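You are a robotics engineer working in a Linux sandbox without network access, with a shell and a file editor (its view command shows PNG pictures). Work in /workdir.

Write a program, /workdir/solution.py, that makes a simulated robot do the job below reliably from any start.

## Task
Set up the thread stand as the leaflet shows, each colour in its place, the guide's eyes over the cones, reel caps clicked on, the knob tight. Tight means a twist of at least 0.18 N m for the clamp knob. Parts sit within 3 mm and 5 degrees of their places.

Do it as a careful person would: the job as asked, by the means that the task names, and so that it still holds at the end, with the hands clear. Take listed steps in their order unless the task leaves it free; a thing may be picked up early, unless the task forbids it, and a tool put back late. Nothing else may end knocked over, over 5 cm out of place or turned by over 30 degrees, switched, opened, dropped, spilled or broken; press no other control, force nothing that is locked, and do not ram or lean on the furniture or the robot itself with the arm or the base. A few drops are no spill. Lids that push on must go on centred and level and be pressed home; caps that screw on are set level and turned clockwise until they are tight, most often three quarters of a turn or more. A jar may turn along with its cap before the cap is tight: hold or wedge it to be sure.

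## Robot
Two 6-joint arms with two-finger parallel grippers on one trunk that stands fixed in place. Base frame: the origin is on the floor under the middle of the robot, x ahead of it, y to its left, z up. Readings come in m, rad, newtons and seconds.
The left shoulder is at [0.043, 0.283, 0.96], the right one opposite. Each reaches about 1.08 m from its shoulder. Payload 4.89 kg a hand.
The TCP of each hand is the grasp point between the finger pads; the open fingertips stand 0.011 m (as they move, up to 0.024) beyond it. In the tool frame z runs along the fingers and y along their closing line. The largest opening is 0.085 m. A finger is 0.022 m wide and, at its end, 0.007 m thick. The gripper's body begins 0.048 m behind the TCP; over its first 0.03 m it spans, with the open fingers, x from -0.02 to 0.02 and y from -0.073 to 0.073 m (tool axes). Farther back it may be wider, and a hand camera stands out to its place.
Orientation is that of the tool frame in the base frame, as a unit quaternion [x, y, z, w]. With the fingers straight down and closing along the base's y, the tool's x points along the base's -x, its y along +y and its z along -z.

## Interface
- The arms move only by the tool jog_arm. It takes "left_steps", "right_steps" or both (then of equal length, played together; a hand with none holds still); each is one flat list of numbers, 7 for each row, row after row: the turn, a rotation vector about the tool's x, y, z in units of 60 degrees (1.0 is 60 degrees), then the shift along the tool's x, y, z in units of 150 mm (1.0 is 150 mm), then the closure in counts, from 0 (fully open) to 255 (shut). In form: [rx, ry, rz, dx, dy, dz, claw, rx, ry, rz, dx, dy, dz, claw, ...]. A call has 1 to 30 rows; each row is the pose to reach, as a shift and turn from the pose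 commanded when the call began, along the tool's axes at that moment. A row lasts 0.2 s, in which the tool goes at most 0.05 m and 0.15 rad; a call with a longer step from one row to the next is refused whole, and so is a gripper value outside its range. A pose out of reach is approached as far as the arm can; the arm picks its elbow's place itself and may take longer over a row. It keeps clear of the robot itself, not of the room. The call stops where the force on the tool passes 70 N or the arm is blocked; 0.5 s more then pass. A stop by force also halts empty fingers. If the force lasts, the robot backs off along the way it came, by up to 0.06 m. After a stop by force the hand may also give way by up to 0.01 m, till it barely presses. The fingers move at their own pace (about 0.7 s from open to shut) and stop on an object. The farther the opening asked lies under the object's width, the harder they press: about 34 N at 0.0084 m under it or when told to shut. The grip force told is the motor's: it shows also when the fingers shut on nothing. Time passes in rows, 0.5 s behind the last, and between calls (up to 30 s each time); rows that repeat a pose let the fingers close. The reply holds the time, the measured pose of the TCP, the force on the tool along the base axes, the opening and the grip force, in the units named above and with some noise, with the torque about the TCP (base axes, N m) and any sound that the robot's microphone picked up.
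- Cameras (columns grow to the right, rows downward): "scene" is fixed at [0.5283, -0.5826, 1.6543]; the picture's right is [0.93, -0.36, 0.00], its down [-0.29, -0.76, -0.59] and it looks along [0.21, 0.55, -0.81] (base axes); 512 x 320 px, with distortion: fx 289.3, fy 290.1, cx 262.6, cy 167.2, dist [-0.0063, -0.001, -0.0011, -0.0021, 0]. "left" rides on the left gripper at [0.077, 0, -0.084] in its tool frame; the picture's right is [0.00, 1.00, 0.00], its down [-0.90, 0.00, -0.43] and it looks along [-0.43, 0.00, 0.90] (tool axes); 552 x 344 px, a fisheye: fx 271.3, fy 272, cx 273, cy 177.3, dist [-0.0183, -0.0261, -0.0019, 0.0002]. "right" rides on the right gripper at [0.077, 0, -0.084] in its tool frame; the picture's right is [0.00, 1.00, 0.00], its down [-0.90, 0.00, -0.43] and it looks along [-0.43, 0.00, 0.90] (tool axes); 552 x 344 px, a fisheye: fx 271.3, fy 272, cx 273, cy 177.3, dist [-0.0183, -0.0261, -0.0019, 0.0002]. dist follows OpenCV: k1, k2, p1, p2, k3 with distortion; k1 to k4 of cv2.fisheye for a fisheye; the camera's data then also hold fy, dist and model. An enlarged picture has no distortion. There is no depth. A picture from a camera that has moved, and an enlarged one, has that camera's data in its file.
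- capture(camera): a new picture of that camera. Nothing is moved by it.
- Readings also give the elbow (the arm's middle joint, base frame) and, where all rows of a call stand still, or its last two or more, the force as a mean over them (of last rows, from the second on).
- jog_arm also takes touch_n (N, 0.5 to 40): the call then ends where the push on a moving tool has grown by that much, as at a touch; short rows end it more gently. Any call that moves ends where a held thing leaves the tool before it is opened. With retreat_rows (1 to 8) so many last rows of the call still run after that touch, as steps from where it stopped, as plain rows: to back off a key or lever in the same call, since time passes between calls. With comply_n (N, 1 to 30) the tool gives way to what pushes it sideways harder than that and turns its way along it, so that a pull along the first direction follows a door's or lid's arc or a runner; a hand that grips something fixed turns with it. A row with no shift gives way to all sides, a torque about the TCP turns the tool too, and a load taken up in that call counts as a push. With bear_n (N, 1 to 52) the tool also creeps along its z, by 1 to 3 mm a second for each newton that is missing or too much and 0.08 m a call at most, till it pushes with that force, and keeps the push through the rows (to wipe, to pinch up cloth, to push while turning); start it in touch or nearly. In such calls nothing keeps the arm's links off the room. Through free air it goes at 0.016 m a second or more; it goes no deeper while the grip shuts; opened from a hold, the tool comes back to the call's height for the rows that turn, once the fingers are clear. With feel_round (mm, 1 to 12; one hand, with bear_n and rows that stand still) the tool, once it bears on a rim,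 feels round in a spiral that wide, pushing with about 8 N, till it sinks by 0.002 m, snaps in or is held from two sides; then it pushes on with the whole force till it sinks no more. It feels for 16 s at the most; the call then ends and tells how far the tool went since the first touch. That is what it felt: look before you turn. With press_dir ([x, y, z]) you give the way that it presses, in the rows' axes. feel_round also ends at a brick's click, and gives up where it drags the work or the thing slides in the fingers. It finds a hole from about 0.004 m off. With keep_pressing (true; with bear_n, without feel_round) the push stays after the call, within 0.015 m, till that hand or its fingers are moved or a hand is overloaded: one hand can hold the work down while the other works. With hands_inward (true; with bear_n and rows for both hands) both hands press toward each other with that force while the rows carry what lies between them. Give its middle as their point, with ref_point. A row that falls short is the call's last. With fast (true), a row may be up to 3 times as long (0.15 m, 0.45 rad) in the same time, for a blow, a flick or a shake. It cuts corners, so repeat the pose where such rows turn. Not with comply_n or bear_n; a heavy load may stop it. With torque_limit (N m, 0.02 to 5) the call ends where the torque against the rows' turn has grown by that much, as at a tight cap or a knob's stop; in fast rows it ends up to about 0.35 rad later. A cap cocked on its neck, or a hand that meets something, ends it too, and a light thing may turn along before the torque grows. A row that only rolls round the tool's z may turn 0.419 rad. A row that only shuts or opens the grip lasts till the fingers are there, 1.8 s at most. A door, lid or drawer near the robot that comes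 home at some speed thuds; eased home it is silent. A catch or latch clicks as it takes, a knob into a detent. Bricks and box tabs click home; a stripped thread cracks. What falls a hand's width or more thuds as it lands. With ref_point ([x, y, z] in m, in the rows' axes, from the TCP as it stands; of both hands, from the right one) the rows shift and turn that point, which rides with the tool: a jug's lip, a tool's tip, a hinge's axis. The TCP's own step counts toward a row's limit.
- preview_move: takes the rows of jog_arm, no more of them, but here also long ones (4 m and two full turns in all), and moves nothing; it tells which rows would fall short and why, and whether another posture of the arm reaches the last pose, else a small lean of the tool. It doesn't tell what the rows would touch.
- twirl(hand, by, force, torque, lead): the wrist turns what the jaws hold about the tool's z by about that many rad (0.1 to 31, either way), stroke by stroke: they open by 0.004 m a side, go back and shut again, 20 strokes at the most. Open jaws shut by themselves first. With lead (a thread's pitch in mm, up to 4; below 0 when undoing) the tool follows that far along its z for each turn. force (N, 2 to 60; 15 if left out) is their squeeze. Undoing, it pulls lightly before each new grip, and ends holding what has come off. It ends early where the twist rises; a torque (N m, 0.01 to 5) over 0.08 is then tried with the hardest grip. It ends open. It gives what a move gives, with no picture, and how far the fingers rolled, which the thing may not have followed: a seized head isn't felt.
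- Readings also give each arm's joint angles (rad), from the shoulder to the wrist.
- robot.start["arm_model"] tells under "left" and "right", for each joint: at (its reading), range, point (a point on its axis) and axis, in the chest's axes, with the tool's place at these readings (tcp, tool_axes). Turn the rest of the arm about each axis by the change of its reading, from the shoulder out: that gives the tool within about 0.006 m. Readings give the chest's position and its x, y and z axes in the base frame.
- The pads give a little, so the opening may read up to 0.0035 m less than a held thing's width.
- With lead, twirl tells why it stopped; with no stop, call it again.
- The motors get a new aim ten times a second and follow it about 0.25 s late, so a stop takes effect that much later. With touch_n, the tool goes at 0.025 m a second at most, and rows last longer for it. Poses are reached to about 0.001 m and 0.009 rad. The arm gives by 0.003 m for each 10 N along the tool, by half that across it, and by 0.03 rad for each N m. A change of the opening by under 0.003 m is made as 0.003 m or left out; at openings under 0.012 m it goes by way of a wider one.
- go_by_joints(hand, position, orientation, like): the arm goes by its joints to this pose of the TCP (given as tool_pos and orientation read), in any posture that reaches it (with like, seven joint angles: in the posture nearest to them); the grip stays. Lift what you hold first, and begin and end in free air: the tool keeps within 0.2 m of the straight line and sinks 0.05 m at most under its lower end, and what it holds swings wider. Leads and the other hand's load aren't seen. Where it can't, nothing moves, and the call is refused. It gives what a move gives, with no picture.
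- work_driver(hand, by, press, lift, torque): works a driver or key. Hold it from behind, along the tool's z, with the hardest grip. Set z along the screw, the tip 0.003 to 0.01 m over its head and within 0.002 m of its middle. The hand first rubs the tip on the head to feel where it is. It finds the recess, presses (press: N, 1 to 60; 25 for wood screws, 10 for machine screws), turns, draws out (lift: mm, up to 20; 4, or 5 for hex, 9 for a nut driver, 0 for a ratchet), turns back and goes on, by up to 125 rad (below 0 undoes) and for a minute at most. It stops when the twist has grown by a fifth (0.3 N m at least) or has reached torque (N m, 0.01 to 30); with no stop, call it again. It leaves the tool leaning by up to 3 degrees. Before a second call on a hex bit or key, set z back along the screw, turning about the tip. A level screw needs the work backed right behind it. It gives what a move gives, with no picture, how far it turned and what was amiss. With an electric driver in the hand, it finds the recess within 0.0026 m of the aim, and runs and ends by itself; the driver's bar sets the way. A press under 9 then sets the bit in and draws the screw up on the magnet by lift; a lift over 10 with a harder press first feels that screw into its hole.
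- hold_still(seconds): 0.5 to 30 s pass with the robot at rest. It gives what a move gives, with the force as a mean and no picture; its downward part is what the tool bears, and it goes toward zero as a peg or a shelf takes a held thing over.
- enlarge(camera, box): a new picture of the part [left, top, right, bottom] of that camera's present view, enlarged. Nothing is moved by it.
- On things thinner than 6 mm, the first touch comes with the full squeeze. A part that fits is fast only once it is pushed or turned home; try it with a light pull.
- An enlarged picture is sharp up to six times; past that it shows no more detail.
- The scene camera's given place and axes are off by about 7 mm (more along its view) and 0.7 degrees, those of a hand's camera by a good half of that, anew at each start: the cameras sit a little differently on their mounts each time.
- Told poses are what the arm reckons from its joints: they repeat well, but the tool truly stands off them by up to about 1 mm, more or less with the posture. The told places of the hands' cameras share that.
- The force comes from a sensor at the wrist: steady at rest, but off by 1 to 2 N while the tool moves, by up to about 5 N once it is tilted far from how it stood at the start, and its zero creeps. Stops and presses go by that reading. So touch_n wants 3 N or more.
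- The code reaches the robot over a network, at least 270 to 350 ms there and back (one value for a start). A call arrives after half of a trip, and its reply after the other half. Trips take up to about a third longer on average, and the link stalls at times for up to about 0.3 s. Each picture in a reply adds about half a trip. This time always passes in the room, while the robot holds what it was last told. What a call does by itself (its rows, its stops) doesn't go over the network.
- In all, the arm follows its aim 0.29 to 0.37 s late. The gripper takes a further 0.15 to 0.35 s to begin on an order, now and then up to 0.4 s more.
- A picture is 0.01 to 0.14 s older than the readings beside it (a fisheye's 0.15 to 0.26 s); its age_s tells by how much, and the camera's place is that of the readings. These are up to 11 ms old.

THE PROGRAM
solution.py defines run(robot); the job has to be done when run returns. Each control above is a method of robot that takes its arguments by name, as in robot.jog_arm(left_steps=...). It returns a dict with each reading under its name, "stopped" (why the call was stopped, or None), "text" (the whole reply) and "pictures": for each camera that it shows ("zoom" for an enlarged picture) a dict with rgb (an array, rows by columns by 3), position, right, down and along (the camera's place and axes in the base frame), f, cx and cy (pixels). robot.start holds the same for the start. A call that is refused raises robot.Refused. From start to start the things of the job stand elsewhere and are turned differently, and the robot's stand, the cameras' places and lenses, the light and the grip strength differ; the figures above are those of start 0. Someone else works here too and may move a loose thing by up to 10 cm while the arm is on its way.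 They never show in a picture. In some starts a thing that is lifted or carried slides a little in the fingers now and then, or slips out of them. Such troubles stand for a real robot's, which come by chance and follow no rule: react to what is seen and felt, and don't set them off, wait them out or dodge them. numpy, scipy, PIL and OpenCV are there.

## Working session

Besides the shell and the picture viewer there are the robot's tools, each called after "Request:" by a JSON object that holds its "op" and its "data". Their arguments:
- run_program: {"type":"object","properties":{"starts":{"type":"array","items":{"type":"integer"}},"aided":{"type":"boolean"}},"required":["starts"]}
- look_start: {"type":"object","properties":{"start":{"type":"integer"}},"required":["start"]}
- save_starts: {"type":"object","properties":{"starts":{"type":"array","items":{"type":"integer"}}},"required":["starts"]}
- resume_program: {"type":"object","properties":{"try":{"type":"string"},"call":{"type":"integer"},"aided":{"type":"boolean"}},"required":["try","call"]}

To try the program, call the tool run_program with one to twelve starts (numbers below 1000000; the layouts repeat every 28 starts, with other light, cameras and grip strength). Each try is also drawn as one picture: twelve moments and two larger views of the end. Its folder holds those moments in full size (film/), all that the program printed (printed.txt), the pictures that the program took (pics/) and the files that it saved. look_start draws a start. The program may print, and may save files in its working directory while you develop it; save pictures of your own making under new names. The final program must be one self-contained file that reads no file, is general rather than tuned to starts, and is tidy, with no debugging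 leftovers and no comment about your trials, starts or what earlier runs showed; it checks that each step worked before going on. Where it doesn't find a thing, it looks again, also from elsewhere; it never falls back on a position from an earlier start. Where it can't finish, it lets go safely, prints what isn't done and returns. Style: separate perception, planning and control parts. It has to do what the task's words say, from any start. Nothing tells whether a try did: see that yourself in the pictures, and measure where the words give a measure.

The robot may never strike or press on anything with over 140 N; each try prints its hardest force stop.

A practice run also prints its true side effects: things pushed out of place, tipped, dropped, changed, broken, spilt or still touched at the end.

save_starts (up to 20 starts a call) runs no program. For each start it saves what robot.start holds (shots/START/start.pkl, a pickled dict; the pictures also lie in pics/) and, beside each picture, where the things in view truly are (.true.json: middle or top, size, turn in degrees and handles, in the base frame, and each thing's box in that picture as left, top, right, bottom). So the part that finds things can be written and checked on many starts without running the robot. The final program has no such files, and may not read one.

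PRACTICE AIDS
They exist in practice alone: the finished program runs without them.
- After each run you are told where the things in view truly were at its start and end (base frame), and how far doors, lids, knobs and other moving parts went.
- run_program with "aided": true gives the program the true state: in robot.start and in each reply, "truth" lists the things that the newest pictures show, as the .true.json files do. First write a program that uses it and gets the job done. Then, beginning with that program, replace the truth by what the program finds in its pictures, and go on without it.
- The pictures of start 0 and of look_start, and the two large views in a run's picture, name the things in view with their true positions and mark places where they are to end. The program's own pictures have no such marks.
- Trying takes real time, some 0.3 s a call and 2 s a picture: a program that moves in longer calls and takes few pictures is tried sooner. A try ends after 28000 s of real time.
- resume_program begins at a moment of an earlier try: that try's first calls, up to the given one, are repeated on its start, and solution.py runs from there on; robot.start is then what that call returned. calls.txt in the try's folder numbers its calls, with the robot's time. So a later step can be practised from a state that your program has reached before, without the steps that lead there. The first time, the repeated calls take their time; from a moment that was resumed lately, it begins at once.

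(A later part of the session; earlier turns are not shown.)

```bash
cd /workdir; cat dev/b_perception.py | sed -n 400,743p
```

```text
    """What a fit needs to be believed; wooden things stand out little from the table."""
    return {"block": 0.42, "cushion": 0.5, "mast": 0.5}.get(kind, 0.6)


def overlaps(thing, others):
    return any(other.distance(thing.skin()).min() < -0.004 or thing.distance(other.skin()).min() < -0.004
               for other in others if np.linalg.norm(other.pose.p - thing.pose.p) < 0.3)


def find(kind, count, views, known, region):
    """Up to `count` things of that kind on the table, apart from the known things."""
    ranked = []
    for pose, score in candidates(kind, views, region, 12 if kind == "leaflet" else count + 3):
        fit = settle(kind, pose, views, known, 0.03 if kind == "leaflet" else 0.012)
        if fit.support > least_support(kind) and score > 0.25:
            ranked.append((fit.support + 0.5 * score, Thing(kind, fit.pose)))
    found = []
    for _, thing in sorted(ranked, key=lambda pair: -pair[0]):
        if len(found) < count and not overlaps(thing, known + found):
            found.append(thing)
    return found


def find_base(views, region, former=None, mounted=()):
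    """The base, whichever way round at first; later it has been shifted, along with what was mounted on it."""
    ranked = []
    for (pose, _), way in itertools.product(candidates("base", views, region, 1), (0, np.pi)):
        base = Thing("base", Pose(pose.p, yaw_turn(way) @ pose.R))
        if former and abs(wrap(base.pose.yaw - former.pose.yaw)) > np.pi / 2:
            continue
        riders = [Thing(thing.kind, base.pose * former.pose.inverse() * thing.pose) for thing in mounted]
        fits = [base_in_view(base, view, riders) for view in views]
        if former:
            base.pose = max(fits, key=lambda fit: fit.support * fit.count).pose
            base.pose = Pose([*base.pose.p[:2], former.pose.p[2]], yaw_turn(base.pose.yaw))
        ranked.append((sum(fit.support for fit in fits), way, base))
    return max(ranked)[2] if ranked else None


# How a part that has fallen over shows: its colour, the middle of that along its axis, its height and its area.
FALLEN = {"mast": ("white", 0.1, 0.008, 0.003), "guide": ("white", 0.007, 0.01, 0.004),
          "holder": ("white", 0.016, 0.018, 0.0018), "cushion": ("pink", 0.027, 0.022, 0.0006),
          "cap": ("black", 0.005, 0.008, 0.0004), "knob": ("black", 0.014, 0.012, 0.0005),
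          **{f"{colour} cone": (colour, 0.05, 0.028, 0.004) for colour in CONE_COLOURS},
          **{f"{colour} reel": (colour, 0.0275, 0.016, 0.001) for colour in REEL_COLOURS}}


def inner_top(top, things):
    """The table's top without its rim and the strip behind the leaflet's foot, where other colours show."""
    inner = cv2.erode(top, np.ones((11, 11)))
    for leaflet in (thing for thing in things if thing.kind == "leaflet"):
        local = (GRID - leaflet.pose.p[:2]) @ yaw_turn(leaflet.pose.yaw)[:2, :2]
        inner[(np.abs(local[..., 0]) < LEAFLET_SIZE[0] / 2 + 0.015) & (local[..., 1] > 0)] = 0
    return inner


def patches_in(shown, narrowest, kind, lost_at):
    """The patches of a map that are about as large as such a part, likeliest first: poses whose x runs along them."""
    _, _, height, area = FALLEN[kind]
    solid = cv2.morphologyEx(np.uint8(shown > 0.55), cv2.MORPH_OPEN, np.ones((narrowest, narrowest)))
    count, labels = cv2.connectedComponents(solid)
    ranked = []
    for label in range(1, count):
        cells = GRID[labels == label] - CELL / 2
        mismatch = abs(np.log(len(cells) * CELL ** 2 / area))
        if mismatch < 1.7:
            x, y = np.linalg.eigh(np.cov(cells.T))[1][:, 1]
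            pose = Pose([*cells.mean(axis=0), TABLE_HEIGHT + height], yaw_turn(np.arctan2(y, x)))
            ranked.append((mismatch + np.linalg.norm((pose.p - lost_at)[:2]) / 0.2, pose))
    return [pose for _, pose in sorted(ranked, key=lambda pair: pair[0])]


def grey_cloud(views, known, top):
    """Points over the table at which two views or more, and most of those with a free sight, show unknown grey."""
    cells, heights = np.dstack([GRID, np.full(top.shape, TABLE_HEIGHT)]), np.arange(0.005, 0.11, CELL)
    points = np.vstack([cells + height * UP for height in heights])
    votes = voters = 0
    for view in views:
        floor = np.ones(view.rgb.shape[:2], np.uint8)
        view.blank_out(floor, cells[cv2.erode(top, np.ones((7, 7))) > 0])
        free = view.unexplained([thing for thing in known if thing.kind not in ("base", "block")], 3) * (1 - floor)
        grey = cv2.morphologyEx(view.colour("grey"), cv2.MORPH_OPEN, np.ones((3, 3))) * free
        pixels = view.project(points)
        votes, voters = votes + view.sample(grey, pixels), voters + view.sample(free, pixels)
    return points[votes * np.vstack(len(heights) * [inner_top(top, known)]) > np.maximum(1.5, 0.7 * voters)]


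def bar_in(cloud):
    """The longest straight run of points in a cloud, if there is one: a pose in its middle whose x runs along it."""
    best = (0.035, None)
    for first, second in cloud[np.random.default_rng(0).integers(len(cloud), size=(3000, 2))] if len(cloud) else ():
        length, way = np.linalg.norm(second - first), unit(second - first)
        if best[0] < length < 0.22 and abs(way[2]) < 0.75:
            along = (cloud - first) @ way
            on_it = (((cloud - first) ** 2).sum(axis=1) - along ** 2 < 0.007 ** 2) & (along > 0) & (along < length)
            filled = CELL * np.minimum(np.bincount(np.int32(along[on_it] / CELL)) / 6, 1).sum()
            best = max(best, (1.5 * filled - 0.5 * length, cloud[on_it]), key=lambda pair: pair[0])
    if best[1] is None:
        return []
    x, y, _ = np.linalg.eigh(np.cov(best[1].T))[1][:, 2]
    return [Pose(best[1].mean(axis=0), yaw_turn(np.arctan2(y, x)))]


def traces(kind, views, known, top, lost_at):
    """Where such a part may be, however it lies: where its colour shows, else where any unknown thing does."""
    colour, _, height, _ = FALLEN[kind]
    region = inner_top(top, known)
    coloured = map_of(colour, height, views, [thing for thing in known if thing.kind != "base"])
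    found = patches_in(coloured * region, 2, kind, lost_at)[:3]
    if kind == "mast":
        found = bar_in(grey_cloud(views, known, top)) + found[:2]
    outlined = patches_in(map_of(None, height, views, known) * cv2.erode(region, np.ones((9, 9))), 4, kind, lost_at)
    return found + [pose for pose in outlined if all(np.linalg.norm(pose.p - seen.p) > 0.04 for seen in found)][:2]


def resting_ways(kind, heading):
    """The ways in which a part may be turned that lies along a heading, or any way if it is not long."""
    long = kind.endswith(("cone", "mast", "guide"))
    yaws = heading + np.arange(0, 360, 180 if long else 20) * DEG
    ways = [yaw_turn(yaw) for yaw in yaws[:{"guide": 2, "mast": 0}.get(kind, 1)]]
    return ways + [axes for tilt in RESTING_TILTS.get(kind, ()) for axes in tilted_ways(kind, tilt, yaws)]


def leaning_ways(kind, heading):
    """The ways in which a part may be turned that is propped up on something."""
    if kind == "guide":
        return [axes @ turn([0, pitch * DEG, 0]) for axes in resting_ways(kind, heading) for pitch in (-14, -6, 6, 14)]
    return [axes for tilt, step in ((18, 45), (42, 30), (66, 30), (90, 30), (130, 30), (162, 45))
            for axes in tilted_ways(kind, tilt, heading + np.arange(0, 360, step) * DEG)]


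def tilted_ways(kind, tilt, yaws):
    rolls = (0, np.pi / 2) if kind == "mast" else (0,)
    return [yaw_turn(yaw) @ turn([0, tilt * DEG, 0]) @ yaw_turn(roll)
            for yaw in yaws[:1 if tilt == 180 else None] for roll in rolls]


def fit_freely(kind, fit, views, others):
    """Improves a fit by searching about each axis in turn, with nothing held fixed."""
    for axis in 2 * [*np.eye(3)]:
        thing = Thing(kind, fit.pose)
        trial = fit_pose(thing, views, others, [0.005] * 3 + [0.1] * 3, 0.008, np.arange(-4, 5) * 4 * DEG,
                         Pose(thing.middle, turn(axis * np.pi / 2)))
        fit = max(fit, trial, key=Fit.weight)
    return fit


def lacks_colour(thing, views):
    """A cushion on its face has the outline of an upright one; only the colour of its dome tells them apart."""
    dome = thing.pose.apply([[FALLEN[thing.kind][1] * UP]])
    return (thing.kind == "cushion" and thing.pose.tilt < 60 * DEG
            and all(view.sample(view.colour("pink"), view.project(dome)) < 0.5 for view in views))


def unsunk(kind, fit, base):
    """Dark flanks draw a fit downward, so it is raised out of the table and the base's plate."""
    skin = Thing(kind, fit.pose).skin()
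    depth = max(TABLE_HEIGHT - skin[:, 2].min(), -SHAPES["base"][0].distance(base.pose.local(skin)).min())
    return replace(fit, pose=fit.pose.raised(np.clip(depth, 0, 0.004)))


def best_free_fit(kind, fits, count, views, others):
    return max((fit_freely(kind, fit, views, others) for fit in sorted(fits, key=Fit.weight)[-count:]), key=Fit.weight)


def trace_of(thing):
    """The trace that a toppled part leaves: a pose in its middle, headed like its top."""
    x, y, _ = thing.pose.R[:, 2]
    return Pose(thing.pose.apply(FALLEN[thing.kind][1] * UP), yaw_turn(np.arctan2(y, x)))


def locate_leaning_mast(trace, views, others):
    """Fits the mast through a trace at each slope; then finds where along that line it lies, and on which face."""
    def fitted(middle, *search, frame=None, turns=(0.06, 0.06, 0.06)):
        return fit_pose(Thing("mast", middle * Pose(-half)), views, others, [0.004] * 3 + [*turns], *search,
                        frame=frame or Pose(middle.p))

    half = FALLEN["mast"][1] * UP
    fits = [fitted(Pose(trace.p + height * UP, axes), 0.012, np.arange(-3, 4) * 3 * DEG)
            for height in (-0.005, 0.003) for tilt in range(54, 130, 9)
            for axes in tilted_ways("mast", tilt, (trace.yaw, trace.yaw + np.pi))]
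    pose = best_free_fit("mast", fits, 3, views, others).pose
    fits = [fitted(pose * Pose(half + shift * UP, turn([flip, 0, 0])))
            for shift in np.arange(-14, 15) * 0.006 for flip in (0, np.pi)]
    mast = Thing("mast", best_free_fit("mast", fits, 3, views, others).pose)
    trace = trace_of(mast)
    middles = [Pose(trace.p, axes) for axes in tilted_ways("mast", mast.pose.tilt / DEG, [trace.yaw])]
    return max((fitted(middle, frame=middle, turns=(0.02, 0.02, 0)) for middle in middles), key=Fit.weight)


def locate_fallen(kind, trace, views, others):
    """Fits a part at a trace in each way that it may lie or lean, on the table or on the base; gives the best fit."""
    propped = kind == "mast" and locate_leaning_mast(trace, views, others)
    if propped:
        trace = trace_of(Thing(kind, propped.pose))
    base = next(thing for thing in others if thing.kind == "base")
    over_plate = base.distance(np.array([[*trace.p[:2], TABLE_HEIGHT + 0.007]]))[0]

    def fitted(axes, floor):
        thing = Thing(kind, resting(kind, axes, FALLEN[kind][1] * UP, trace.p, TABLE_HEIGHT + floor))
        turns = kind == "guide" or 0.1 < thing.pose.tilt < 3
        fit = fit_pose(thing, views, others, LYING_FLAT[:5] + [0.1 * turns], 0.016,
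                       np.arange(-3, 4) * 3 * DEG if turns else (0.0,), Pose(trace.p))
        return Fit(fit.pose) if lacks_colour(Thing(kind, fit.pose), views) else fit

    fits = [fitted(axes, PLATE_TOP * (over_plate < 0)) for axes in resting_ways(kind, trace.yaw)]
    best = max(fits, key=Fit.weight)
    note("   ways", sorted([(round(f.support, 2), f.count, round(f.pose.tilt / DEG)) for f in fits])[::-1][:6], propped and propped.support)  # DEV
    if not propped and best.count and best.support <= 0.85:
        fits += [fitted(axes, PLATE_TOP * (over_plate < -0.006)) for axes in leaning_ways(kind, trace.yaw)]
        propped = best_free_fit(kind, fits, 6, views, others)
    if propped and (propped.support > best.support + 0.08 or overlaps(Thing(kind, best.pose), others)):
        best = propped
    return unsunk(kind, best, base)


def locate_mast(pose, views, others):
    """The mast that stands near a pose; its edges tell which way round it is."""
    fits = [fit_pose(Thing("mast", pose * Pose(R=yaw_turn(way))), views, others,
                     [0.003, 0.003, 0.001, 0.005, 0.005, 0.03], 0.006) for way in (0, np.pi / 2)]
    return fits[1] if fits[1].support > fits[0].support + 0.08 else fits[0]


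def masts_aslant(mouth, views, others):
    """Fits of a mast whose foot is caught in the mouth of a hole."""
    hinge, slants = mouth * Pose(R=turn([np.pi / 2, 0, 0])), np.arange(-9, 10) * 3 * DEG
    return [fit_pose(Thing("mast", mouth * Pose(-0.004 * UP, turn([slant, 0, 0]))), views, others,
                     [0.002] * 3 + [0.04] * 3, 0.002, slants, hinge) for slant in slants]


def masts_on_foot(place, views, others):
    """Fits of a mast that stands free near a place: on the table, on the base or on the block."""
    return [fit_pose(Thing("mast", Pose([*place[:2], TABLE_HEIGHT + floor], yaw_turn(yaw * DEG))), views, others,
                     LYING_FLAT, 0.12) for floor in (0, PLATE_TOP, BLOCK_TOP) for yaw in (0, 45, 90, 135)]


def find_standing_mast(views, known, lost_at=None):
    """The mast in its block; one that was lost may also have landed on its foot, or aslant in a hole."""
    homes = [thing.pose.raised(MAST_IN_BLOCK) for thing in known if thing.kind == "block"]
    fits = [fit for fit in (locate_mast(home, views, known) for home in homes) if fit.support > least_support("mast")]
    if lost_at is not None:
        mouths = {"block": BLOCK_TOP * UP, "base": (*SOCKET, SOCKET_TOP)}
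        groups = [masts_aslant(host.pose * Pose(mouths[host.kind]), views, known)
                  for host in known if host.kind in mouths] + [masts_on_foot(lost_at, views, known)]
        strays = [fit_pose(Thing("mast", fit.pose), views, known, [0.003, 0.003, 0.001, 0.01, 0.01, 0.1], 0.005,
                           np.arange(-6, 7) * 15 * DEG, fit.pose)
                  for group in groups for fit in sorted(group, key=Fit.weight)[-3:]]
        note("standing", [(round(float(f.support), 2), f.count, round(f.pose.tilt / DEG)) for f in fits + strays])  # DEV
        needed = max([0.62] + [fit.support + 0.08 for fit in fits])
        fits += [fit for fit in strays if fit.support > needed and fit.count > 150]
    return [Thing("mast", fit.pose) for fit in sorted(fits, key=Fit.weight)[-1:]]


def locate_loose(thing, views, others):
    """Fits a thing again that should still be where it was."""
    others = [other for other in others if other is not thing]
    if thing.kind == "mast" and thing.pose.tilt < 0.3:
        return locate_mast(thing.pose, views, others)
    turns = thing.kind in ("base", "block", "guide", "leaflet") or thing.pose.tilt > 0.3
    return fit_pose(thing, views, others, LYING_FLAT[:5] + [0.05 * turns], 0.008)


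def locate_held(held, view, others, height_known=False):
    """Fits the thing between the fingers. It may have sunk or, less likely, slid aside or swung on the pads."""
    pads = Pose(view.tool.apply([0, 0, 0.015]), yaw_turn(azimuth_of(view.tool)) @ turn([np.pi / 2, 0, 0]))
    expected, squash = view.tool * held.pose, 0.03 * (held.kind not in PERIODS)

    def fitted(sink, swing, spread, reach=0.0, yaws=(0.0,)):
        thing = Thing(held.kind, expected.nudged([0, -sink, 0, 0, 0, swing], pads))
        spread = [*spread[:2], 0.0005, 0.006, 0.006, spread[2]]
        return fit_pose(thing, [view], others, spread, reach, yaws, pads, squash)

    def merit(fit):
        slide = pads.inverse() * fit.pose * expected.inverse() * pads
        aside, upward, _ = slide.p
        return (fit.support - abs(aside) / 0.05 - abs(slide.yaw) / (140 * DEG)
                - (abs(upward) / 0.03 if height_known or upward > 0 else min(-upward / 0.15, 0.07)))

    firm = fitted(0.0, 0.0, (0.0007, 0.0005, 0.008))
    if merit(firm) > 0.9:
        return firm
    in_the_fingers = Thing(held.kind, expected).skin()[:, 2].max() - pads.p[2] + 0.011
    fits = [fitted(sink, 0.0, (0.0004, 0.0015, 0.004))
            for sink in np.arange(0.0025, np.clip(in_the_fingers, 0.011, 0.034), 0.0025)]
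    fits += [fitted(0.0, swing * DEG, (0.0015, 0.003, 0.03), 0.009, np.array([-2, 0, 2]) * DEG)
             for swing in (-12, -6, 0, 6, 12) if firm.count >= 28]
    moved = max(fits, key=merit)
    return moved if merit(moved) > merit(firm) + 0.04 else firm


def slide_along_sight(pose, tool, height):
    """A pose moved along the camera's line of sight, where a picture tells least, till it is that much higher."""
    sight = pose.p - tool.apply(CAMERA_PLACE)
    return pose.shifted(sight * np.sign(height) * max(abs(height) - 0.001, 0) / sight[2])


def locate_seated(thing, rise, views, others):
    """Fits a part that should be on its seat, but may be stuck up to `rise` over it."""
    spread = [0.0008, 0.0008, 0.003, 0.02, 0.02, 0.03 * (thing.kind in HOST_SPREADS)]
    best = fit_pose(thing, views, others, spread)
    if best.support < 0.8:
        for height in np.arange(0.002, rise + 0.004, 0.004):
            fit = fit_pose(Thing(thing.kind, thing.pose.raised(height)), views, others, spread, 0.002)
            best = fit if fit.support > best.support + 0.05 else best
    return best


def vanished(thing, view, others):
    """Whether a thing ought to show plainly in the view, and does not."""
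    fit = fit_pose(thing, [view], others, LYING_FLAT[:5] + [0], 0.008)
    return fit.count > 35 and fit.support < 0.3


def strangers(view, things, place, top, radius=0.13):
    """The area of the largest coloured patch on the table near a place that no known thing accounts for."""
    unexplained = view.unexplained(things, int(0.008 / view.pixel_size(place)))
    coloured = np.max([view.colour(name) for name in COLOURS if name not in ("wood", "tan", "black", "grey")], axis=0)
    cells = view.project(np.dstack([GRID, np.full(top.shape, TABLE_HEIGHT)]))
    near = (np.linalg.norm(GRID - place[:2], axis=-1) < radius) * cv2.erode(top, np.ones((9, 9)))
    patches = np.uint8(view.sample(coloured * unexplained, cells) * near > 0.5)
    count, _, sizes, _ = cv2.connectedComponentsWithStats(patches)
    return sizes[1:, cv2.CC_STAT_AREA].max() * CELL ** 2 if count > 1 else 0.0


# Where the leaflet's drawings show the cones and the reels, pin by pin, and how large a spot is read.
CONE_DRAWINGS = [([(0.133, 0.222), (0.152, 0.219), (0.170, 0.216)], (0.004, 0.010)),
                 ([(-0.047, 0.046), (-0.024, 0.042), (-0.002, 0.038)], (0.004, 0.009)),
                 ([(0.086, 0.050), (0.126, 0.050), (0.165, 0.050)], (0.011, 0.011))]
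REEL_DRAWINGS = [([(-0.161, 0.136), (-0.140, 0.134)], (0.006, 0.008))]


def read_colours(leaflet, views, colours, drawings):
    """The colours in the order of their pins, or None if the pictures leave doubt."""
    spot = np.stack(np.meshgrid(np.linspace(-1, 1, 9), np.linspace(-1, 1, 9), [0.0]), axis=-1)[:, :, 0]
    shares = np.zeros((len(colours), len(colours)))
    for view, (places, half) in itertools.product(views, drawings):
        for pin, place in enumerate(places):
            pixels = view.project(leaflet.pose.apply(spot * (*half, 0) + (*place, 0)))
            for i, colour in enumerate(colours):
                shares[pin, i] += view.sample(view.colour(colour) * view.open_to_view(), pixels).mean()
    orders = sorted((-shares[range(len(colours)), order].sum(), order)
                    for order in itertools.permutations(range(len(colours))))
    note("leaflet", shares.round(2).tolist())  # DEV
    return [colours[i] for i in orders[0][1]] if orders[1][0] - orders[0][0] > 0.3 else None
```

```bash
cd /workdir; sed -n 1,330p dev/c_planning.py
```

```text
# ======================================================================================
# Planning
# ======================================================================================

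ARM_AXIS, SHOULDER_HEIGHT = np.array([0.06, 0.42]), 0.96
UPPER_ARM, FOREARM, WRIST_ASIDE, WRIST_LINK, TOOL_LENGTH = 0.425, 0.392, 0.134, 0.1, 0.242
ROLL_LIMIT = 2.95
WIDE_SPARE, NARROW_SPARE = 0.016, 0.008  # how much wider than a part the fingers open
LIFT, HOVER = 0.04, 0.016  # how far a part is lifted at first, and how far over its host it is looked at


class Posture:
    """The arm's shape for a tool pose: the reach that it has to spare, its wrist's roll, its links."""

    def __init__(self, hand, tool):
        side, along = SIDE[hand], tool.R[:, 2]
        shoulder = np.array([ARM_AXIS[0], side * ARM_AXIS[1], SHOULDER_HEIGHT])
        wrist = tool.p - TOOL_LENGTH * along
        x, y, _ = wrist - shoulder
        self.heading = np.arctan2(y, x) + side * np.arcsin(WRIST_ASIDE / max(np.hypot(x, y), 0.2))
        outward, aside = yaw_turn(self.heading).T[:2]
        link = unit(np.cross(along, aside))
        joint = wrist - WRIST_LINK * link
        out, high = (joint - shoulder) @ outward, joint[2] - shoulder[2]
        span = np.hypot(out, high)
        self.spare = min(UPPER_ARM + FOREARM - span, span - 0.22)
        self.roll = np.arctan2(tool.R[:, 0] @ np.cross(along, link), -tool.R[:, 0] @ link)
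        cosine = (span ** 2 + UPPER_ARM ** 2 - FOREARM ** 2) / (2 * span * UPPER_ARM)
        rise = np.arctan2(high, out) + np.arccos(np.clip(cosine, -1, 1))
        elbow = shoulder + UPPER_ARM * (np.cos(rise) * outward + np.sin(rise) * UP)
        forearm_end = joint + side * WRIST_ASIDE * aside
        self.links = [(tool.p - 0.14 * along, wrist - 0.015 * along, 0.042), (wrist, joint - 0.015 * link, 0.047),
                      (joint, forearm_end + side * 0.01 * aside, 0.055), (forearm_end, elbow, 0.052)]

    def holds(self, spare):
        return self.spare >= spare and abs(self.roll) <= ROLL_LIMIT


class Body:
    """The hand at one opening, with what it holds (a thing whose pose is in the tool frame)."""

    def __init__(self, hand, opening, held=None):
        bricks = finger_bricks(opening) + HAND_BODY
        self.hand, self.held = hand, held
        self.centres = np.array([brick.centre for brick in bricks])
        self.halves = np.array([brick.half for brick in bricks])
        self.corners = np.vstack([brick.corners() for brick in bricks])

    def room(self, tool, points, posture=None):
        """The gap between the hand, the arm and the load on one side and points on the other."""
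        local = tool.local(points)
        gaps = [0.05]
        near = local[(np.abs(local - [0.02, 0, -0.05]) < 0.125).all(axis=1)]
        if len(near):
            gaps.append(box_distance(np.abs(near[:, None] - self.centres) - self.halves).min())
        for start, end, radius in (posture or Posture(self.hand, tool)).links:
            low = min(start[2], end[2]) - radius
            gaps.append(low - TABLE_HEIGHT)
            high = points[points[:, 2] > low - 0.05]
            if len(high):
                share = np.clip((high - start) @ (end - start) / ((end - start) ** 2).sum(), 0, 1)
                gaps.append(np.linalg.norm(high - start - share[:, None] * (end - start), axis=1).min() - radius)
        if self.held and len(points):
            gaps.append(self.held.distance(local).min())
        return min(gaps)

    def depth(self, tool):
        """How far the lowest point of the hand or its load hangs under the TCP."""
        points = np.vstack([self.corners, self.held.skin()]) if self.held else self.corners
        return -(points @ tool.R[2]).min()


def skin_of(things):
    return np.vstack([np.zeros((0, 3))] + [thing.skin() for thing in things])


def skin_and_shade(things):
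    """The skin, and the space under what hangs high: the hand cannot come straight down there."""
    points = skin_of(things)
    high = skin_of(thing for thing in things if thing.pose.p[2] > TABLE_HEIGHT + 0.15)[::3]
    return np.vstack([points] + [high - depth * UP for depth in np.arange(0.025, 0.19, 0.025)])


@dataclass(frozen=True)
class Grip:
    """Where a part is held. The tool's axis crosses the part's at `crossing`; the tips stay over `floor`."""
    width: float
    floor: float
    crossing: float
    azimuths: tuple = None
    offset: float = 0.0
    cost: float = 0.0
    spare: float = WIDE_SPARE

    @property
    def point(self):
        return np.array([self.offset, 0, self.crossing])

    @property
    def to_take(self):
        return self.width + self.spare

    @property
    def to_leave(self):
        return self.width + NARROW_SPARE

    def narrowed(self):
        """The same grip for a crowded place."""
        return replace(self, spare=NARROW_SPARE, cost=self.cost + 5)

    def tool(self, azimuth, lean):
        """The tool's pose in the part's frame."""
        axes = tool_axes(azimuth, lean)
        beyond = (self.crossing - self.floor - PAD_HALF_WIDTH * abs(np.sin(lean))) / np.cos(lean)
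        return Pose(self.point + (beyond - fingertip(self.width)) * axes[:, 2], axes)


ACROSS_Y, ACROSS_X = (0, np.pi), (np.pi / 2, -np.pi / 2)
GRIPS = {
    "mast": [Grip(0.010, 0.148, 0.168, ACROSS_Y), Grip(0.016, 0.148, 0.168, ACROSS_X, cost=0.3)],
    "holder": [Grip(0.022, 0.0365, 0.047)],
    **{f"{colour} cone": [Grip(0.024, 0.098, 0.109)] for colour in CONE_COLOURS},
    **{f"{colour} reel": [Grip(0.030, 0.035, 0.048)] for colour in REEL_COLOURS},
    "cap": [Grip(0.015, 0.0037, 0.014)],
    "cushion": [Grip(0.040, 0.010, 0.021)],
    "guide": [Grip(0.018, 0.002, 0.013, ACROSS_Y, offset, cost=(offset / 0.03) ** 2)
              for offset in (0.018, -0.018, 0.04, -0.04, 0.065, -0.065)],
    "knob": [Grip(0.028, 0.010, 0.021)],
}
KNOB_GRIP = Grip(0.028, 0.012, 0.023)  # while it is screwed down, from its seat
PERIODS = {"mast": np.pi, "guide": 2 * np.pi}  # the turn after which a part that is not round is the same again
# How far under its host's top a part has to get to be on it; a cap is pressed on from the top.
BITES = {"cushion": 0.0035, "knob": 0.002, "cap": -0.004}
AZIMUTHS = np.arange(0, 360, 10) * DEG
LEANS = sorted(np.arange(-55, 56, 5) * DEG, key=abs)


@dataclass
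class Station:
    """A way to stand at a part: the tool's pose in the part's frame and what it costs."""
    cost: float
    tool: Pose


def station(body, part, tool_in_part, rise, points, to_beat=np.inf):
    """Judges one tool pose at a part, from which the hand must be able to go up by `rise`."""
    tool = part.pose * tool_in_part
    low, high = Posture(body.hand, tool), Posture(body.hand, tool.raised(rise))
    spare = min(low.spare, high.spare)
    if not (low.holds(0.012) and high.holds(0.012)):
        return None
    cost = (max(0.04 - spare, 0) / 0.02) ** 2 + 0.1 * (low.roll / np.pi) ** 2 + 4 * max(abs(low.roll) - 2.7, 0)
    if cost >= to_beat:
        return None
    lowest = tool.p[2] - body.depth(tool)
    room = body.room(tool, points[points[:, 2] > lowest - 0.001], low)
    if room < 0.002 or body.room(tool, part.skin(), low) < 0.0003 or lowest < TABLE_HEIGHT:
        return None
    cost += (max(0.018 - room, 0) / 0.007) ** 2
    return Station(cost, tool_in_part) if cost < to_beat else None


def best_station(body, part, tools, rise, points):
    best = None
    for tool in tools:
        best = station(body, part, tool, rise, points, best.cost if best else np.inf) or best
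    return best


def foot_sight(tool_in_part):
    """The angle, from the fingers' way toward the camera's side, at which the camera sees the part's foot."""
    x, _, z = tool_in_part.inverse().p - CAMERA_PLACE
    return np.arctan2(x, z)


@dataclass(eq=False)
class Place:
    """Where a part goes: its foot's pose on a host (None: the table), and how far over that it meets the host."""
    kind: str
    host: str
    seat: Pose
    rise: float = 0.0

    def pose(self, things):
        hosts = [thing for thing in things if thing.kind == self.host]
        return hosts[0].pose * self.seat if hosts else self.seat

    @property
    def hover(self):
        """How high over its seat a part arrives; the mast can sink far in the fingers on its way."""
        return self.rise + HOVER + 0.02 * (self.kind == "mast")


def assembly_places(cones, reels):
    """The leaflet's steps in their order."""
    def on_base(kind, at, seat, entry):
        return Place(kind, "base", Pose([*at, seat]), entry - seat)

    return ([on_base("mast", SOCKET, PLATE_TOP, SOCKET_TOP)]
            + [on_base("holder", pin, PLATE_TOP, CONE_PIN_TOP) for pin in CONE_PINS]
            + [on_base(f"{colour} cone", pin, PLATE_TOP + HOLDER_FLANGE, CONE_PIN_TOP)
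               for colour, pin in zip(cones, CONE_PINS)]
            + [on_base(f"{colour} reel", pin, PLATE_TOP, REEL_PIN_TOP) for colour, pin in zip(reels, REEL_PINS)]
            + [on_base("cap", pin, PLATE_TOP + REEL_TOP, REEL_PIN_TOP) for pin in REEL_PINS]
            + [on_base("cushion", RING, PLATE_TOP, RING_TOP),
               Place("guide", "mast", Pose(MAST_SHOULDER * UP), MAST_LENGTH - MAST_SHOULDER),
               Place("knob", "guide", Pose(GUIDE_TOP * UP), MAST_LENGTH - MAST_SHOULDER - GUIDE_TOP)])


@dataclass
class Plan:
    """How a part is taken and set down; it is let go `drop` over its place and slides down the rest."""
    cost: float
    part: Thing
    place: Place
    hand: str
    grip: Grip
    take: Pose
    put: Pose
    drop: float
    offered: bool = False  # the part has been tried at its place in this grip

    @property
    def turning(self):
        """Whether a toppled part is only turned over on the table."""
        return self.part.toppled and not self.place.host


def cheapest(plans):
    return min(filter(None, plans), key=lambda plan: plan.cost, default=None)


def ways_round(kind, tool_in_part):
    """The tool poses, in the part's frame, that hold it alike."""
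    yaws = np.arange(0, 6, PERIODS[kind]) if kind in PERIODS else AZIMUTHS
    return [Pose(R=yaw_turn(yaw)) * tool_in_part for yaw in yaws]


def plan_put(hand, grip, tool_in_part, place, drop, things, points):
    """The best way round in which to set down a part that is held so."""
    goal = Thing(place.kind, place.pose(things).raised(drop))
    return best_station(Body(hand, grip.to_leave), goal, ways_round(place.kind, tool_in_part),
                        place.rise - drop + HOVER, points)


def plan_transfer(part, place, things, drop=0.0):
    """The cheapest way to bring a part to a place in one grip."""
    points = skin_and_shade([thing for thing in things if thing is not part])
    best = None
    for crowded, lean, grip, hand in itertools.product((False, True), LEANS, GRIPS[part.kind], HANDS):
        grip = grip.narrowed() if crowded else grip
        cost = grip.cost + (lean / (28 * DEG)) ** 2 + drop / 0.0075
        if (best and cost >= best.cost) or foot_sight(grip.tool(0, lean)) > 7 * DEG:
            continue
        for azimuth in grip.azimuths or (0,):
            tool = grip.tool(azimuth, lean)
            put = plan_put(hand, grip, tool, place, drop, things, points)
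            take = put and best_station(Body(hand, grip.to_take), part,
                                        [tool] if grip.azimuths else ways_round(part.kind, tool), LIFT, points)
            if take:
                best = cheapest([best, Plan(cost + take.cost + put.cost, part, place, hand, grip,
                                            take.tool, put.tool, drop)])
    return best


def free_spots(part, things, top, count=4):
    """Places on the table, near the part and within reach of both arms, with room for the hand round them."""
    free = cv2.erode(top, np.ones((21, 21) if part.toppled else (3, 3)))
    points = skin_of(thing for thing in things if thing is not part)
    cells = np.clip(np.round((points[:, :2] - GRID[0, 0]) / CELL).astype(int), 0, np.array(top.shape) - 1)
    free[cells[:, 0], cells[:, 1]] = 0
    radius = BOUNDS[part.kind].half[:2 + part.toppled].max()
    room = CELL * cv2.distanceTransform(np.uint8(free), cv2.DIST_L2, 5) - radius
    reach = np.hypot(GRID[..., 0] - ARM_AXIS[0], np.abs(GRID[..., 1]) + ARM_AXIS[1])
    cost = (20 * np.maximum(0.06 - room, 0) + 10 * np.maximum(reach - 0.82, 0)
            + np.linalg.norm(GRID - part.pose.p[:2], axis=-1) + np.where(room < 0.02, np.inf, 0))
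    for _ in range(count):
        cell = np.unravel_index(cost.argmin(), cost.shape)
        if not np.isfinite(cost[cell]):
            return
        for yaw in np.arange(4 if part.kind == "guide" else 1) * np.pi / 2:
            yield Place(part.kind, None, Pose([*GRID[cell], TABLE_HEIGHT], yaw_turn(yaw)))
        cost[np.linalg.norm(GRID - GRID[cell], axis=-1) < 0.09] = np.inf


# How a toppled part is held, and the tilt (degrees) from which it settles upright when it is let go.
RIGHTING = {"mast": (Grip(0.016, 0, 0.125), 0), "holder": (Grip(0.0225, 0, 0.046), 36),
            "cushion": (Grip(0.040, 0, 0.012), 20), "cap": (Grip(0.028, 0, 0.0015), 40),
            "knob": (Grip(0.028, 0, 0.018), 4),
            **{f"{colour} cone": (Grip(0.050, 0, 0.06), 6) for colour in CONE_COLOURS},
            **{f"{colour} reel": (Grip(0.028, 0, 0.0275), 6) for colour in REEL_COLOURS}}


# Further grips for a part that lies awkwardly: across it at other places, and from end to end.
OTHER_GRIPS = {"holder": [Grip(0.056, 0, 0.002)],
               **{f"{colour} cone": [Grip(0.055, 0, 0.03), Grip(0.045, 0, 0.08), Grip(0.024, 0, 0.107, cost=4)]
                  for colour in CONE_COLOURS},
               **{f"{colour} reel": [Grip(0.03, 0, 0.008), Grip(0.03, 0, 0.047)] for colour in REEL_COLOURS}}
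LENGTHS = {"holder": 0.05, "cushion": 0.037, "knob": 0.024, **{f"{colour} reel": 0.055 for colour in REEL_COLOURS}}


def lean_cost(tool):
    return ((np.pi - tool.tilt) / (35 * DEG)) ** 2


def toppled_grips(part, heading, awkward):
    """Grips for a toppled part whose top has that heading, each with the line along which the fingers close."""
    grips = [RIGHTING[part.kind][0]] + OTHER_GRIPS.get(part.kind, []) * awkward
    if part.kind == "mast":
        width = 0.010 if abs(part.pose.R[2, 0]) > 0.7 else 0.016
        grips = [Grip(width, 0, grips[0].crossing + shift, cost=abs(shift) / 0.03)
                 for shift in (0, 0.035, -0.035, -0.07, -0.1)[:5 if awkward else 2]]
    cants = (0, -15, 15, -30, 30) if awkward else (0,)
    holds = [(replace(grip, cost=grip.cost + abs(cant) / 7), (yaw_turn(heading) @ turn([cant * DEG, 0, 0]))[:, 1])
             for grip, cant in itertools.product(grips, cants)]
    if awkward and part.kind in LENGTHS and part.pose.R[2, 2] > -0.5:
        holds.append((Grip(LENGTHS[part.kind], 0, LENGTHS[part.kind] / 2, cost=2), part.pose.R[:, 2]))
    return holds + [(grip.narrowed(), closing) for grip, closing in holds if awkward]


def toppled_grasps(part, points, awkward):
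    """Ways to take a toppled part, cheapest first: plans that lack their end, and the heading of the part's top."""
    axis, floor = part.pose.R[:, 2], max(part.skin()[:, 2].min(), TABLE_HEIGHT) + 0.0012
    headings = AZIMUTHS[::3] if axis[2] < -0.95 else [np.arctan2(axis[1], axis[0])]
    holds = [(heading, *hold) for heading in headings for hold in toppled_grips(part, heading, awkward)]
    grasps = []
    for (heading, grip, closing), hand, side in itertools.product(holds, HANDS, (1, -1)):
        body, point, tip = Body(hand, grip.to_take), part.pose.apply(grip.point), fingertip(grip.width)
```

```bash
cd /workdir; sed -n 330,646p dev/c_planning.py
```

```text
        body, point, tip = Body(hand, grip.to_take), part.pose.apply(grip.point), fingertip(grip.width)
        level = unit(np.cross(side * closing, -UP))
        for lean in LEANS:
            axes = np.column_stack([level, side * closing, np.cross(level, side * closing)]) @ turn([0, lean, 0])
            depth = max(body.depth(Pose(R=axes)), Body(hand, grip.width).depth(Pose(R=axes)))
            deepest = tip - (point[2] - depth - floor) / axes[2, 2]
            for beyond in {min(deepest, past) for past in (0.009, 0.003, -0.001)[:2 + awkward] if deepest > -0.004}:
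                tool = Pose(point + (beyond - tip) * axes[:, 2], axes)
                take = station(body, part, part.pose.inverse() * tool, LIFT / (1 + awkward), points)
                if take:
                    cost = grip.cost + take.cost + lean_cost(tool) + (0.009 - beyond) / 0.008
                    grasps.append((Plan(cost, part, None, hand, grip, take.tool, take.tool, 0.0), heading))
    return sorted(grasps, key=lambda pair: pair[0].cost)[:60 if awkward else None]


def plan_turning(grasps, goals, points):
    """The cheapest way to leave a toppled part at one of the goals: (spot, heading, tilt, cost)."""
    best = None
    for grasp, heading in grasps:
        part, body = grasp.part, Body(grasp.hand, grasp.grip.to_leave)
        headed = yaw_turn(-heading) @ part.pose.R
        upright = turn([0, -np.arctan2(headed[0, 2], headed[2, 2]), 0]) @ headed
        for tilt in {goal[2] for goal in goals}:
            lying = resting(part.kind, turn([0, tilt, 0]) @ upright, BOUNDS[part.kind].centre, np.zeros(2), 0.0)
            tool = lying * grasp.take
            drop = max(body.depth(tool) - tool.p[2] + 0.001, 0)
            own_cost = grasp.cost + lean_cost(tool) + (drop / 0.004) ** 2
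            for spot, yaw, _, extra in (goal for goal in goals if goal[2] == tilt):
                cost = own_cost + extra
                if drop > 0.01 or tool.R[2, 2] > -0.5 or (best and cost >= best.cost):
                    continue
                seat = Pose(spot, yaw_turn(yaw)) * lying.raised(drop)
                put = station(body, Thing(part.kind, seat), grasp.take, LIFT, points)
                if put:
                    best = cheapest([best, replace(grasp, cost=cost + put.cost, place=Place(part.kind, None, seat))])
    return best


def plan_righting(grasps, place, spots, things):
    """The cheapest way to stand a toppled part up in one grip: the mast in its socket, others on a spot."""
    points = skin_and_shade(things)
    if place.kind != "mast":
        tilts = np.linspace(0, RIGHTING[place.kind][1], 3) * DEG
        return plan_turning(grasps, [(spot, yaw, tilt, 0.7 * (tilt / tilts[-1]) ** 2)
                                     for spot in spots for yaw in AZIMUTHS[::2] for tilt in tilts], points)
    plans = []
    for grasp, _ in grasps:
        square = np.abs(grasp.take.R[:, 1]).max() > 0.99
        steep = grasp.take.R[2, 2] < -0.55 and foot_sight(grasp.take) < 7 * DEG
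        put = square and steep and plan_put(grasp.hand, grasp.grip, grasp.take, place, 0.0, things, points)
        if put:
            plans.append(replace(grasp, cost=grasp.cost + put.cost + lean_cost(put.tool), place=place, put=put.tool))
    return cheapest(plans)


def plan_recovery(part, place, things, top, awkward=False):
    """The next move for a toppled part: standing it up, or else laying it where that can be done."""
    others = [thing for thing in things if thing is not part]
    points, tilt = skin_and_shade(others), RESTING_TILTS[part.kind][0] * DEG
    spots = [spot.seat.p for spot in free_spots(part, things, top)]
    grasps = toppled_grasps(part, points, awkward)
    best = plan_righting(grasps, place, spots, others)
    if best and best.cost < 10:
        return best
    for spot, yaw in itertools.product(spots[:3], AZIMUTHS[::4]):
        first = plan_turning(grasps, [(spot, yaw, tilt, 0.0), (spot, yaw, max(tilt, 100 * DEG), 1.0)], points)
        if first and not (best and 0.5 * first.cost + 6 >= best.cost):
            laid = Thing(part.kind, first.place.seat)
            onward = plan_righting(toppled_grasps(laid, points, False), place, [spot], others)
            best = cheapest([best, onward and replace(first, cost=0.5 * first.cost + onward.cost + 2)])
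    return best if best or awkward else plan_recovery(part, place, things, top, awkward=True)


def plan_direct(part, place, things):
    """The cheapest transfer to a place; a part that is guided by a long pin may be let go early."""
    drops = (0, 0.02) if place.kind.endswith(("reel", "holder")) else (0,)
    return cheapest(plan_transfer(part, place, things, drop) for drop in drops)


def plan_fitting(parts, place, things, top):
    """The cheapest way to bring one of the upright parts to its place: at once, or else to a better spot first."""
    best = cheapest(plan_direct(part, place, things) for part in parts)
    if place.kind == "mast" or (best and best.cost < 5):
        return best
    for part in parts:
        for spot in free_spots(part, things, top):
            onward = plan_direct(Thing(part.kind, spot.seat), place, [thing for thing in things if thing is not part])
            first = onward and plan_transfer(part, spot, things)
            if first:
                best = cheapest([best, replace(first, cost=0.5 * first.cost + onward.cost + 2)])
    return best


def plan_clearing(parts, loose, things, top):
    """A way to put aside the loose part that stands nearest to one of the parts, and so may be in the way."""
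    gaps = [(min(other.distance(part.skin()).min() for part in parts), other) for other in loose
            if other not in parts and other.kind in GRIPS and other.kind != "mast" and not other.toppled]
    for gap, other in sorted(gaps, key=lambda pair: pair[0]):
        for spot in free_spots(other, things, top) if gap < 0.045 else ():
            plan = plan_transfer(other, spot, things)
            if plan:
                return plan
    return None


def plan_step(place, loose, things, top):
    """The next move toward getting one of the loose parts to the place; one that has fallen goes first."""
    parts = [part for part in loose if part.kind == place.kind]
    for part in parts:
        recovery = part.toppled and part.kind in RIGHTING and plan_recovery(part, place, things, top)
        if recovery:
            return recovery
    upright = [part for part in parts if not part.toppled]
    on_base = [part for part in upright if part.pose.p[2] > TABLE_HEIGHT + 0.3 * PLATE_TOP]
    return parts and (plan_fitting(on_base, place, things, top) or plan_fitting(upright, place, things, top)
                      or plan_clearing(parts, loose, things, top))


def replan_put(plan, held, place, things, top):
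    """A new way to set down a part that is in the fingers already: at its place, or on the table.

    A part that would not go on may sit askew in the fingers, so it is rather set down and taken anew.
    """
    tool_in_part, points = held.pose.inverse(), skin_and_shade(things)
    onward = [(place, 0.0), (place, plan.drop)] if place and place.kind == held.kind else []
    aside = [] if onward and held.kind == "mast" else [(spot, 0.0) for spot in free_spots(plan.part, things, top)]
    for goal, drop in aside + onward if plan.offered else onward + aside:
        put = plan_put(plan.hand, plan.grip, tool_in_part, goal, drop, things, points)
        if put:
            return replace(plan, place=goal, put=put.tool, drop=drop)
    raise Setback(f"there is no way to set the {held.kind} down")


SOCKET_GRIPS = [Grip(0.028, 0.025, 0.036, ACROSS_X), Grip(0.022, 0.025, 0.036, ACROSS_Y)]
HANDY_SPOT = (0.6, 0.0, TABLE_HEIGHT)
TOO_HARD, LONGEST_SLIDE = 7.5, 0.04  # the cost of a step for which the base is slid, and how far at most


def strain(base, places, others):
    """What the hardest step costs with the base standing so. All but the mast can be brought to a handy spot first."""
    built, worst = [base] + [thing for thing in others if thing.kind in ("leaflet", "block")], 0.0
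    masts = [thing for thing in others if thing.kind == "mast" and not thing.toppled]
    for place in places:
        seat = place.pose(built)
        part = masts[0] if masts and place.kind == "mast" else Thing(place.kind, Pose(HANDY_SPOT, seat.R))
        plan = plan_direct(part, place, built)
        if not plan:
            return np.inf
        worst = max(worst, plan.cost)
        built.append(Thing(place.kind, seat))
    return worst


def plan_socket_grip(base, goal, points):
    """The cheapest way to hold the base by its socket while it slides to the goal."""
    socket, skin, plans = Pose([*SOCKET, 0]), base.skin(), []
    pins = skin[np.linalg.norm((base.pose * socket).local(skin)[:, :2], axis=1) > 0.025]
    for grip, lean, hand in itertools.product(SOCKET_GRIPS, LEANS, HANDS):
        for tool in (socket * grip.tool(azimuth, lean) for azimuth in grip.azimuths):
            ends = [station(Body(hand, grip.to_take), Thing("base", pose), tool, LIFT,
                            np.vstack([points, pins + pose.p - base.pose.p])) for pose in (base.pose, goal)]
            if all(ends):
                cost = sum(end.cost for end in ends) + lean_cost(base.pose * tool)
                plans.append(Plan(cost, base, Place("base", None, goal), hand, grip, tool, tool, 0.0))
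    return cheapest(plans)


def plan_slide(base, places, things):
    """Where a place on the base is too hard to reach: the short slide over free table that helps most."""
    others = [thing for thing in things if thing is not base]
    points, best = skin_and_shade(others), (strain(base, places, others), None)
    for heading in np.arange(90, 271, 22.5) * DEG if best[0] > TOO_HARD else ():
        way = [base.pose.shifted(length * yaw_turn(heading)[:, 0]) for length in np.linspace(0, LONGEST_SLIDE, 9)]
        free = list(itertools.takewhile(lambda pose: Thing("base", pose).distance(points).min() > 0.006, way[1:]))
        cost = strain(Thing("base", free[-1]), places, others) if len(free) > 2 else np.inf
        plan = cost < best[0] and plan_socket_grip(base, free[-1], points)
        if plan:
            best = (cost, plan)
    return best[1]


@dataclass
class Strokes:
    """How the knob is screwed down: from this tool pose (in the knob's frame), clockwise by `sweep`."""
    cost: float
    hand: str
    tool: Pose
    sweep: float


def plan_strokes(knob, things):
    """The hand and the lean with which the knob can be turned far in each stroke."""
    points = skin_of(thing for thing in things if thing.kind not in ("knob", "mast"))
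    knob, grip, options = Thing("knob", Pose(knob.pose.p)), KNOB_GRIP, []
    for hand, lean in itertools.product(HANDS, np.arange(0, 46, 5) * DEG):
        body = Body(hand, grip.to_take)
        stations = [station(body, knob, grip.tool(azimuth, lean), LIFT, points) for azimuth in AZIMUTHS]
        for first, steps in itertools.product(range(len(stations)), range(4, 16)):
            swept = [stations[first - i] for i in range(steps + 1)]
            if all(swept):
                sweep = steps * AZIMUTHS[1]
                cost = max(s.cost for s in swept) + (lean / (35 * DEG)) ** 2 + np.pi / sweep
                options.append(Strokes(cost, hand, swept[0].tool, sweep))
    return cheapest(options)


def glide(start, goal, pace=0.045, spin=None):
    """Poses along a straight way, a row apart. The tool turns about the vertical by `spin` in all."""
    if spin is None:
        spin = wrap(azimuth_of(goal) - azimuth_of(start))
    rest = turn_vector(yaw_turn(-spin) @ goal.R @ start.R.T)
    angle = np.hypot(spin, np.linalg.norm(rest)) if abs(rest[2]) < 0.02 else abs(spin) + np.linalg.norm(rest)
    count = int(np.ceil(max(np.linalg.norm(goal.p - start.p) / pace, angle / 0.135, 1e-6)))
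    return [Pose(start.p + share * (goal.p - start.p), yaw_turn(share * spin) @ turn(share * rest) @ start.R)
            for share in np.arange(1, count + 1) / count]


def within_reach(hand, tool, spare=0.008):
    """The pose, drawn back toward the shoulder as far as the arm needs."""
    inward = unit(np.array([ARM_AXIS[0], SIDE[hand] * ARM_AXIS[1], tool.p[2]]) - tool.p)
    for _ in range(6):
        missing = spare - Posture(hand, tool).spare
        if missing <= 0:
            break
        tool = tool.shifted((missing + 0.001) * inward)
    return tool


def route_margin(body, start, poses, points):
    """By how much a way keeps the gap that it should: a small one straight over its ends, else a wide one."""
    ends = [(end, min(0.5 * body.room(end, points), 0.004)) for end in (start, poses[-1])]
    margin, last, roll = np.inf, start, Posture(body.hand, start).roll
    for pose in poses:
        for tool in glide(last, pose, 0.016):
            posture = Posture(body.hand, tool)
            if posture.spare < 0.002 or abs(posture.roll) > ROLL_LIMIT + 0.07 or abs(posture.roll - roll) > 1:
                return -np.inf
            wanted = min([0.022] + [gap + 0.5 * np.linalg.norm((tool.p - end.p)[:2])
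                                    + 0.1 * np.linalg.norm(tool.R - end.R) for end, gap in ends])
            margin, roll = min(margin, body.room(tool, points, posture) - wanted), posture.roll
        last = pose
    return margin


def plan_route(body, start, goal, things, headroom):
    """A way up, across and down again; across, nothing hangs lower than `headroom` over the table.

    Where the arm cannot reach over what stands between, the way bends round it near one of its ends.
    """
    points = skin_of(things)
    lowest = TABLE_HEIGHT + headroom + max(body.depth(start), body.depth(goal))
    short = wrap(azimuth_of(goal) - azimuth_of(start))
    asides = [0.13 * yaw_turn(heading * DEG)[:, 0] for heading in (90, -90, 125, -125)]
    bends = [([], [])] + [([], [aside]) for aside in asides] + [([aside], []) for aside in asides]
    best = (-0.012, None)
    for (first, last), extra, spin in itertools.product(bends, (0, 0.03, 0.06, 0.1, 0.14, 0.19),
                                                        (short, short - np.copysign(2 * np.pi, short))):
        if first + last and best[0] > -0.003:
            break
        over_start, over_goal = (end.raised(max(lowest + extra - end.p[2], 0)) for end in (start, goal))
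        out = [over_start] + [over_start.shifted(aside) for aside in first]
        home = [over_goal.shifted(aside) for aside in last] + [over_goal]
        legs = glide(start, over_start, 0.03)
        for end, following in zip(out + home, out[1:] + home):
            legs += [end] + glide(end, following, 0.042, spin if end is out[-1] else 0.0)
        poses = [within_reach(body.hand, pose) for pose in legs + [over_goal] + glide(over_goal, goal, 0.03)]
        margin = route_margin(body, start, poses, points)
        if margin >= 0:
            return poses
        if margin > best[0]:
            best = (margin, poses)
    if best[1] is None:
        raise Setback("there is no free way for the hand")
    return best[1]


def viewpoint(target, distance, azimuth, lean):
    """The tool pose from which the camera has `target` in the middle of what the hand leaves free."""
    axes = tool_axes(azimuth, lean)
    sight = np.array([-np.sin(16 * DEG), 0, np.cos(16 * DEG)])
    return Pose(target - axes @ (CAMERA_PLACE + distance * sight), axes)


def vantage_points(hand, target, things, subject=None):
    """Two tool poses, well apart, with a close view of `target` that nothing but the subject blocks."""
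    body, points, options = Body(hand, WIDEST), skin_and_shade(things), []
    for distance, lean, azimuth in itertools.product((0.25, 0.31, 0.39), np.array([10, -5, 25]) * DEG, AZIMUTHS[::2]):
        tool = viewpoint(target, distance, azimuth, lean)
        posture, sight = Posture(hand, tool), unit(tool.apply(CAMERA_PLACE) - target)
        if posture.holds(0.02) and body.room(tool, points, posture) > 0.03:
            ray = target + np.arange(0.02, distance, 0.006)[:, None] * sight
            gap = min(thing.distance(ray).min() for thing in things if thing is not subject)
            cost = distance / 0.08 + abs(lean - 10 * DEG) + 0.2 * abs(posture.roll) + max(0.02 - gap, 0) / 0.005
            options.append((cost, sight, tool))
    chosen = []
    for _, sight, tool in sorted(options, key=lambda option: option[0]):
        if all(sight @ other < np.cos(27 * DEG) for other, _ in chosen):
            chosen.append((sight, tool))
    return [tool for _, tool in chosen[:2]]


def descent(top, bottom, marks):
    """Heights, a row apart, that pass the marks slowly."""
    heights = [top]
    while heights[-1] > bottom:
        near = min(abs(heights[-1] - mark) for mark in marks) < 0.008
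        heights.append(max(heights[-1] - (0.0016 if near else 0.005), bottom))
    return heights[1:]


def search_pattern(azimuth):
    """Level shifts: none, then two rings. Those along the camera's view, where a picture tells least, come first."""
    shifts = [np.zeros(3)]
    for radius, count in ((0.0012, 6), (0.0023, 12)):
        angles = sorted(np.arange(count) * 360 / count - 180, key=lambda angle: min(angle % 180, -angle % 180))
        shifts += [radius * yaw_turn(azimuth + angle * DEG)[:, 0] for angle in angles]
    return shifts
```

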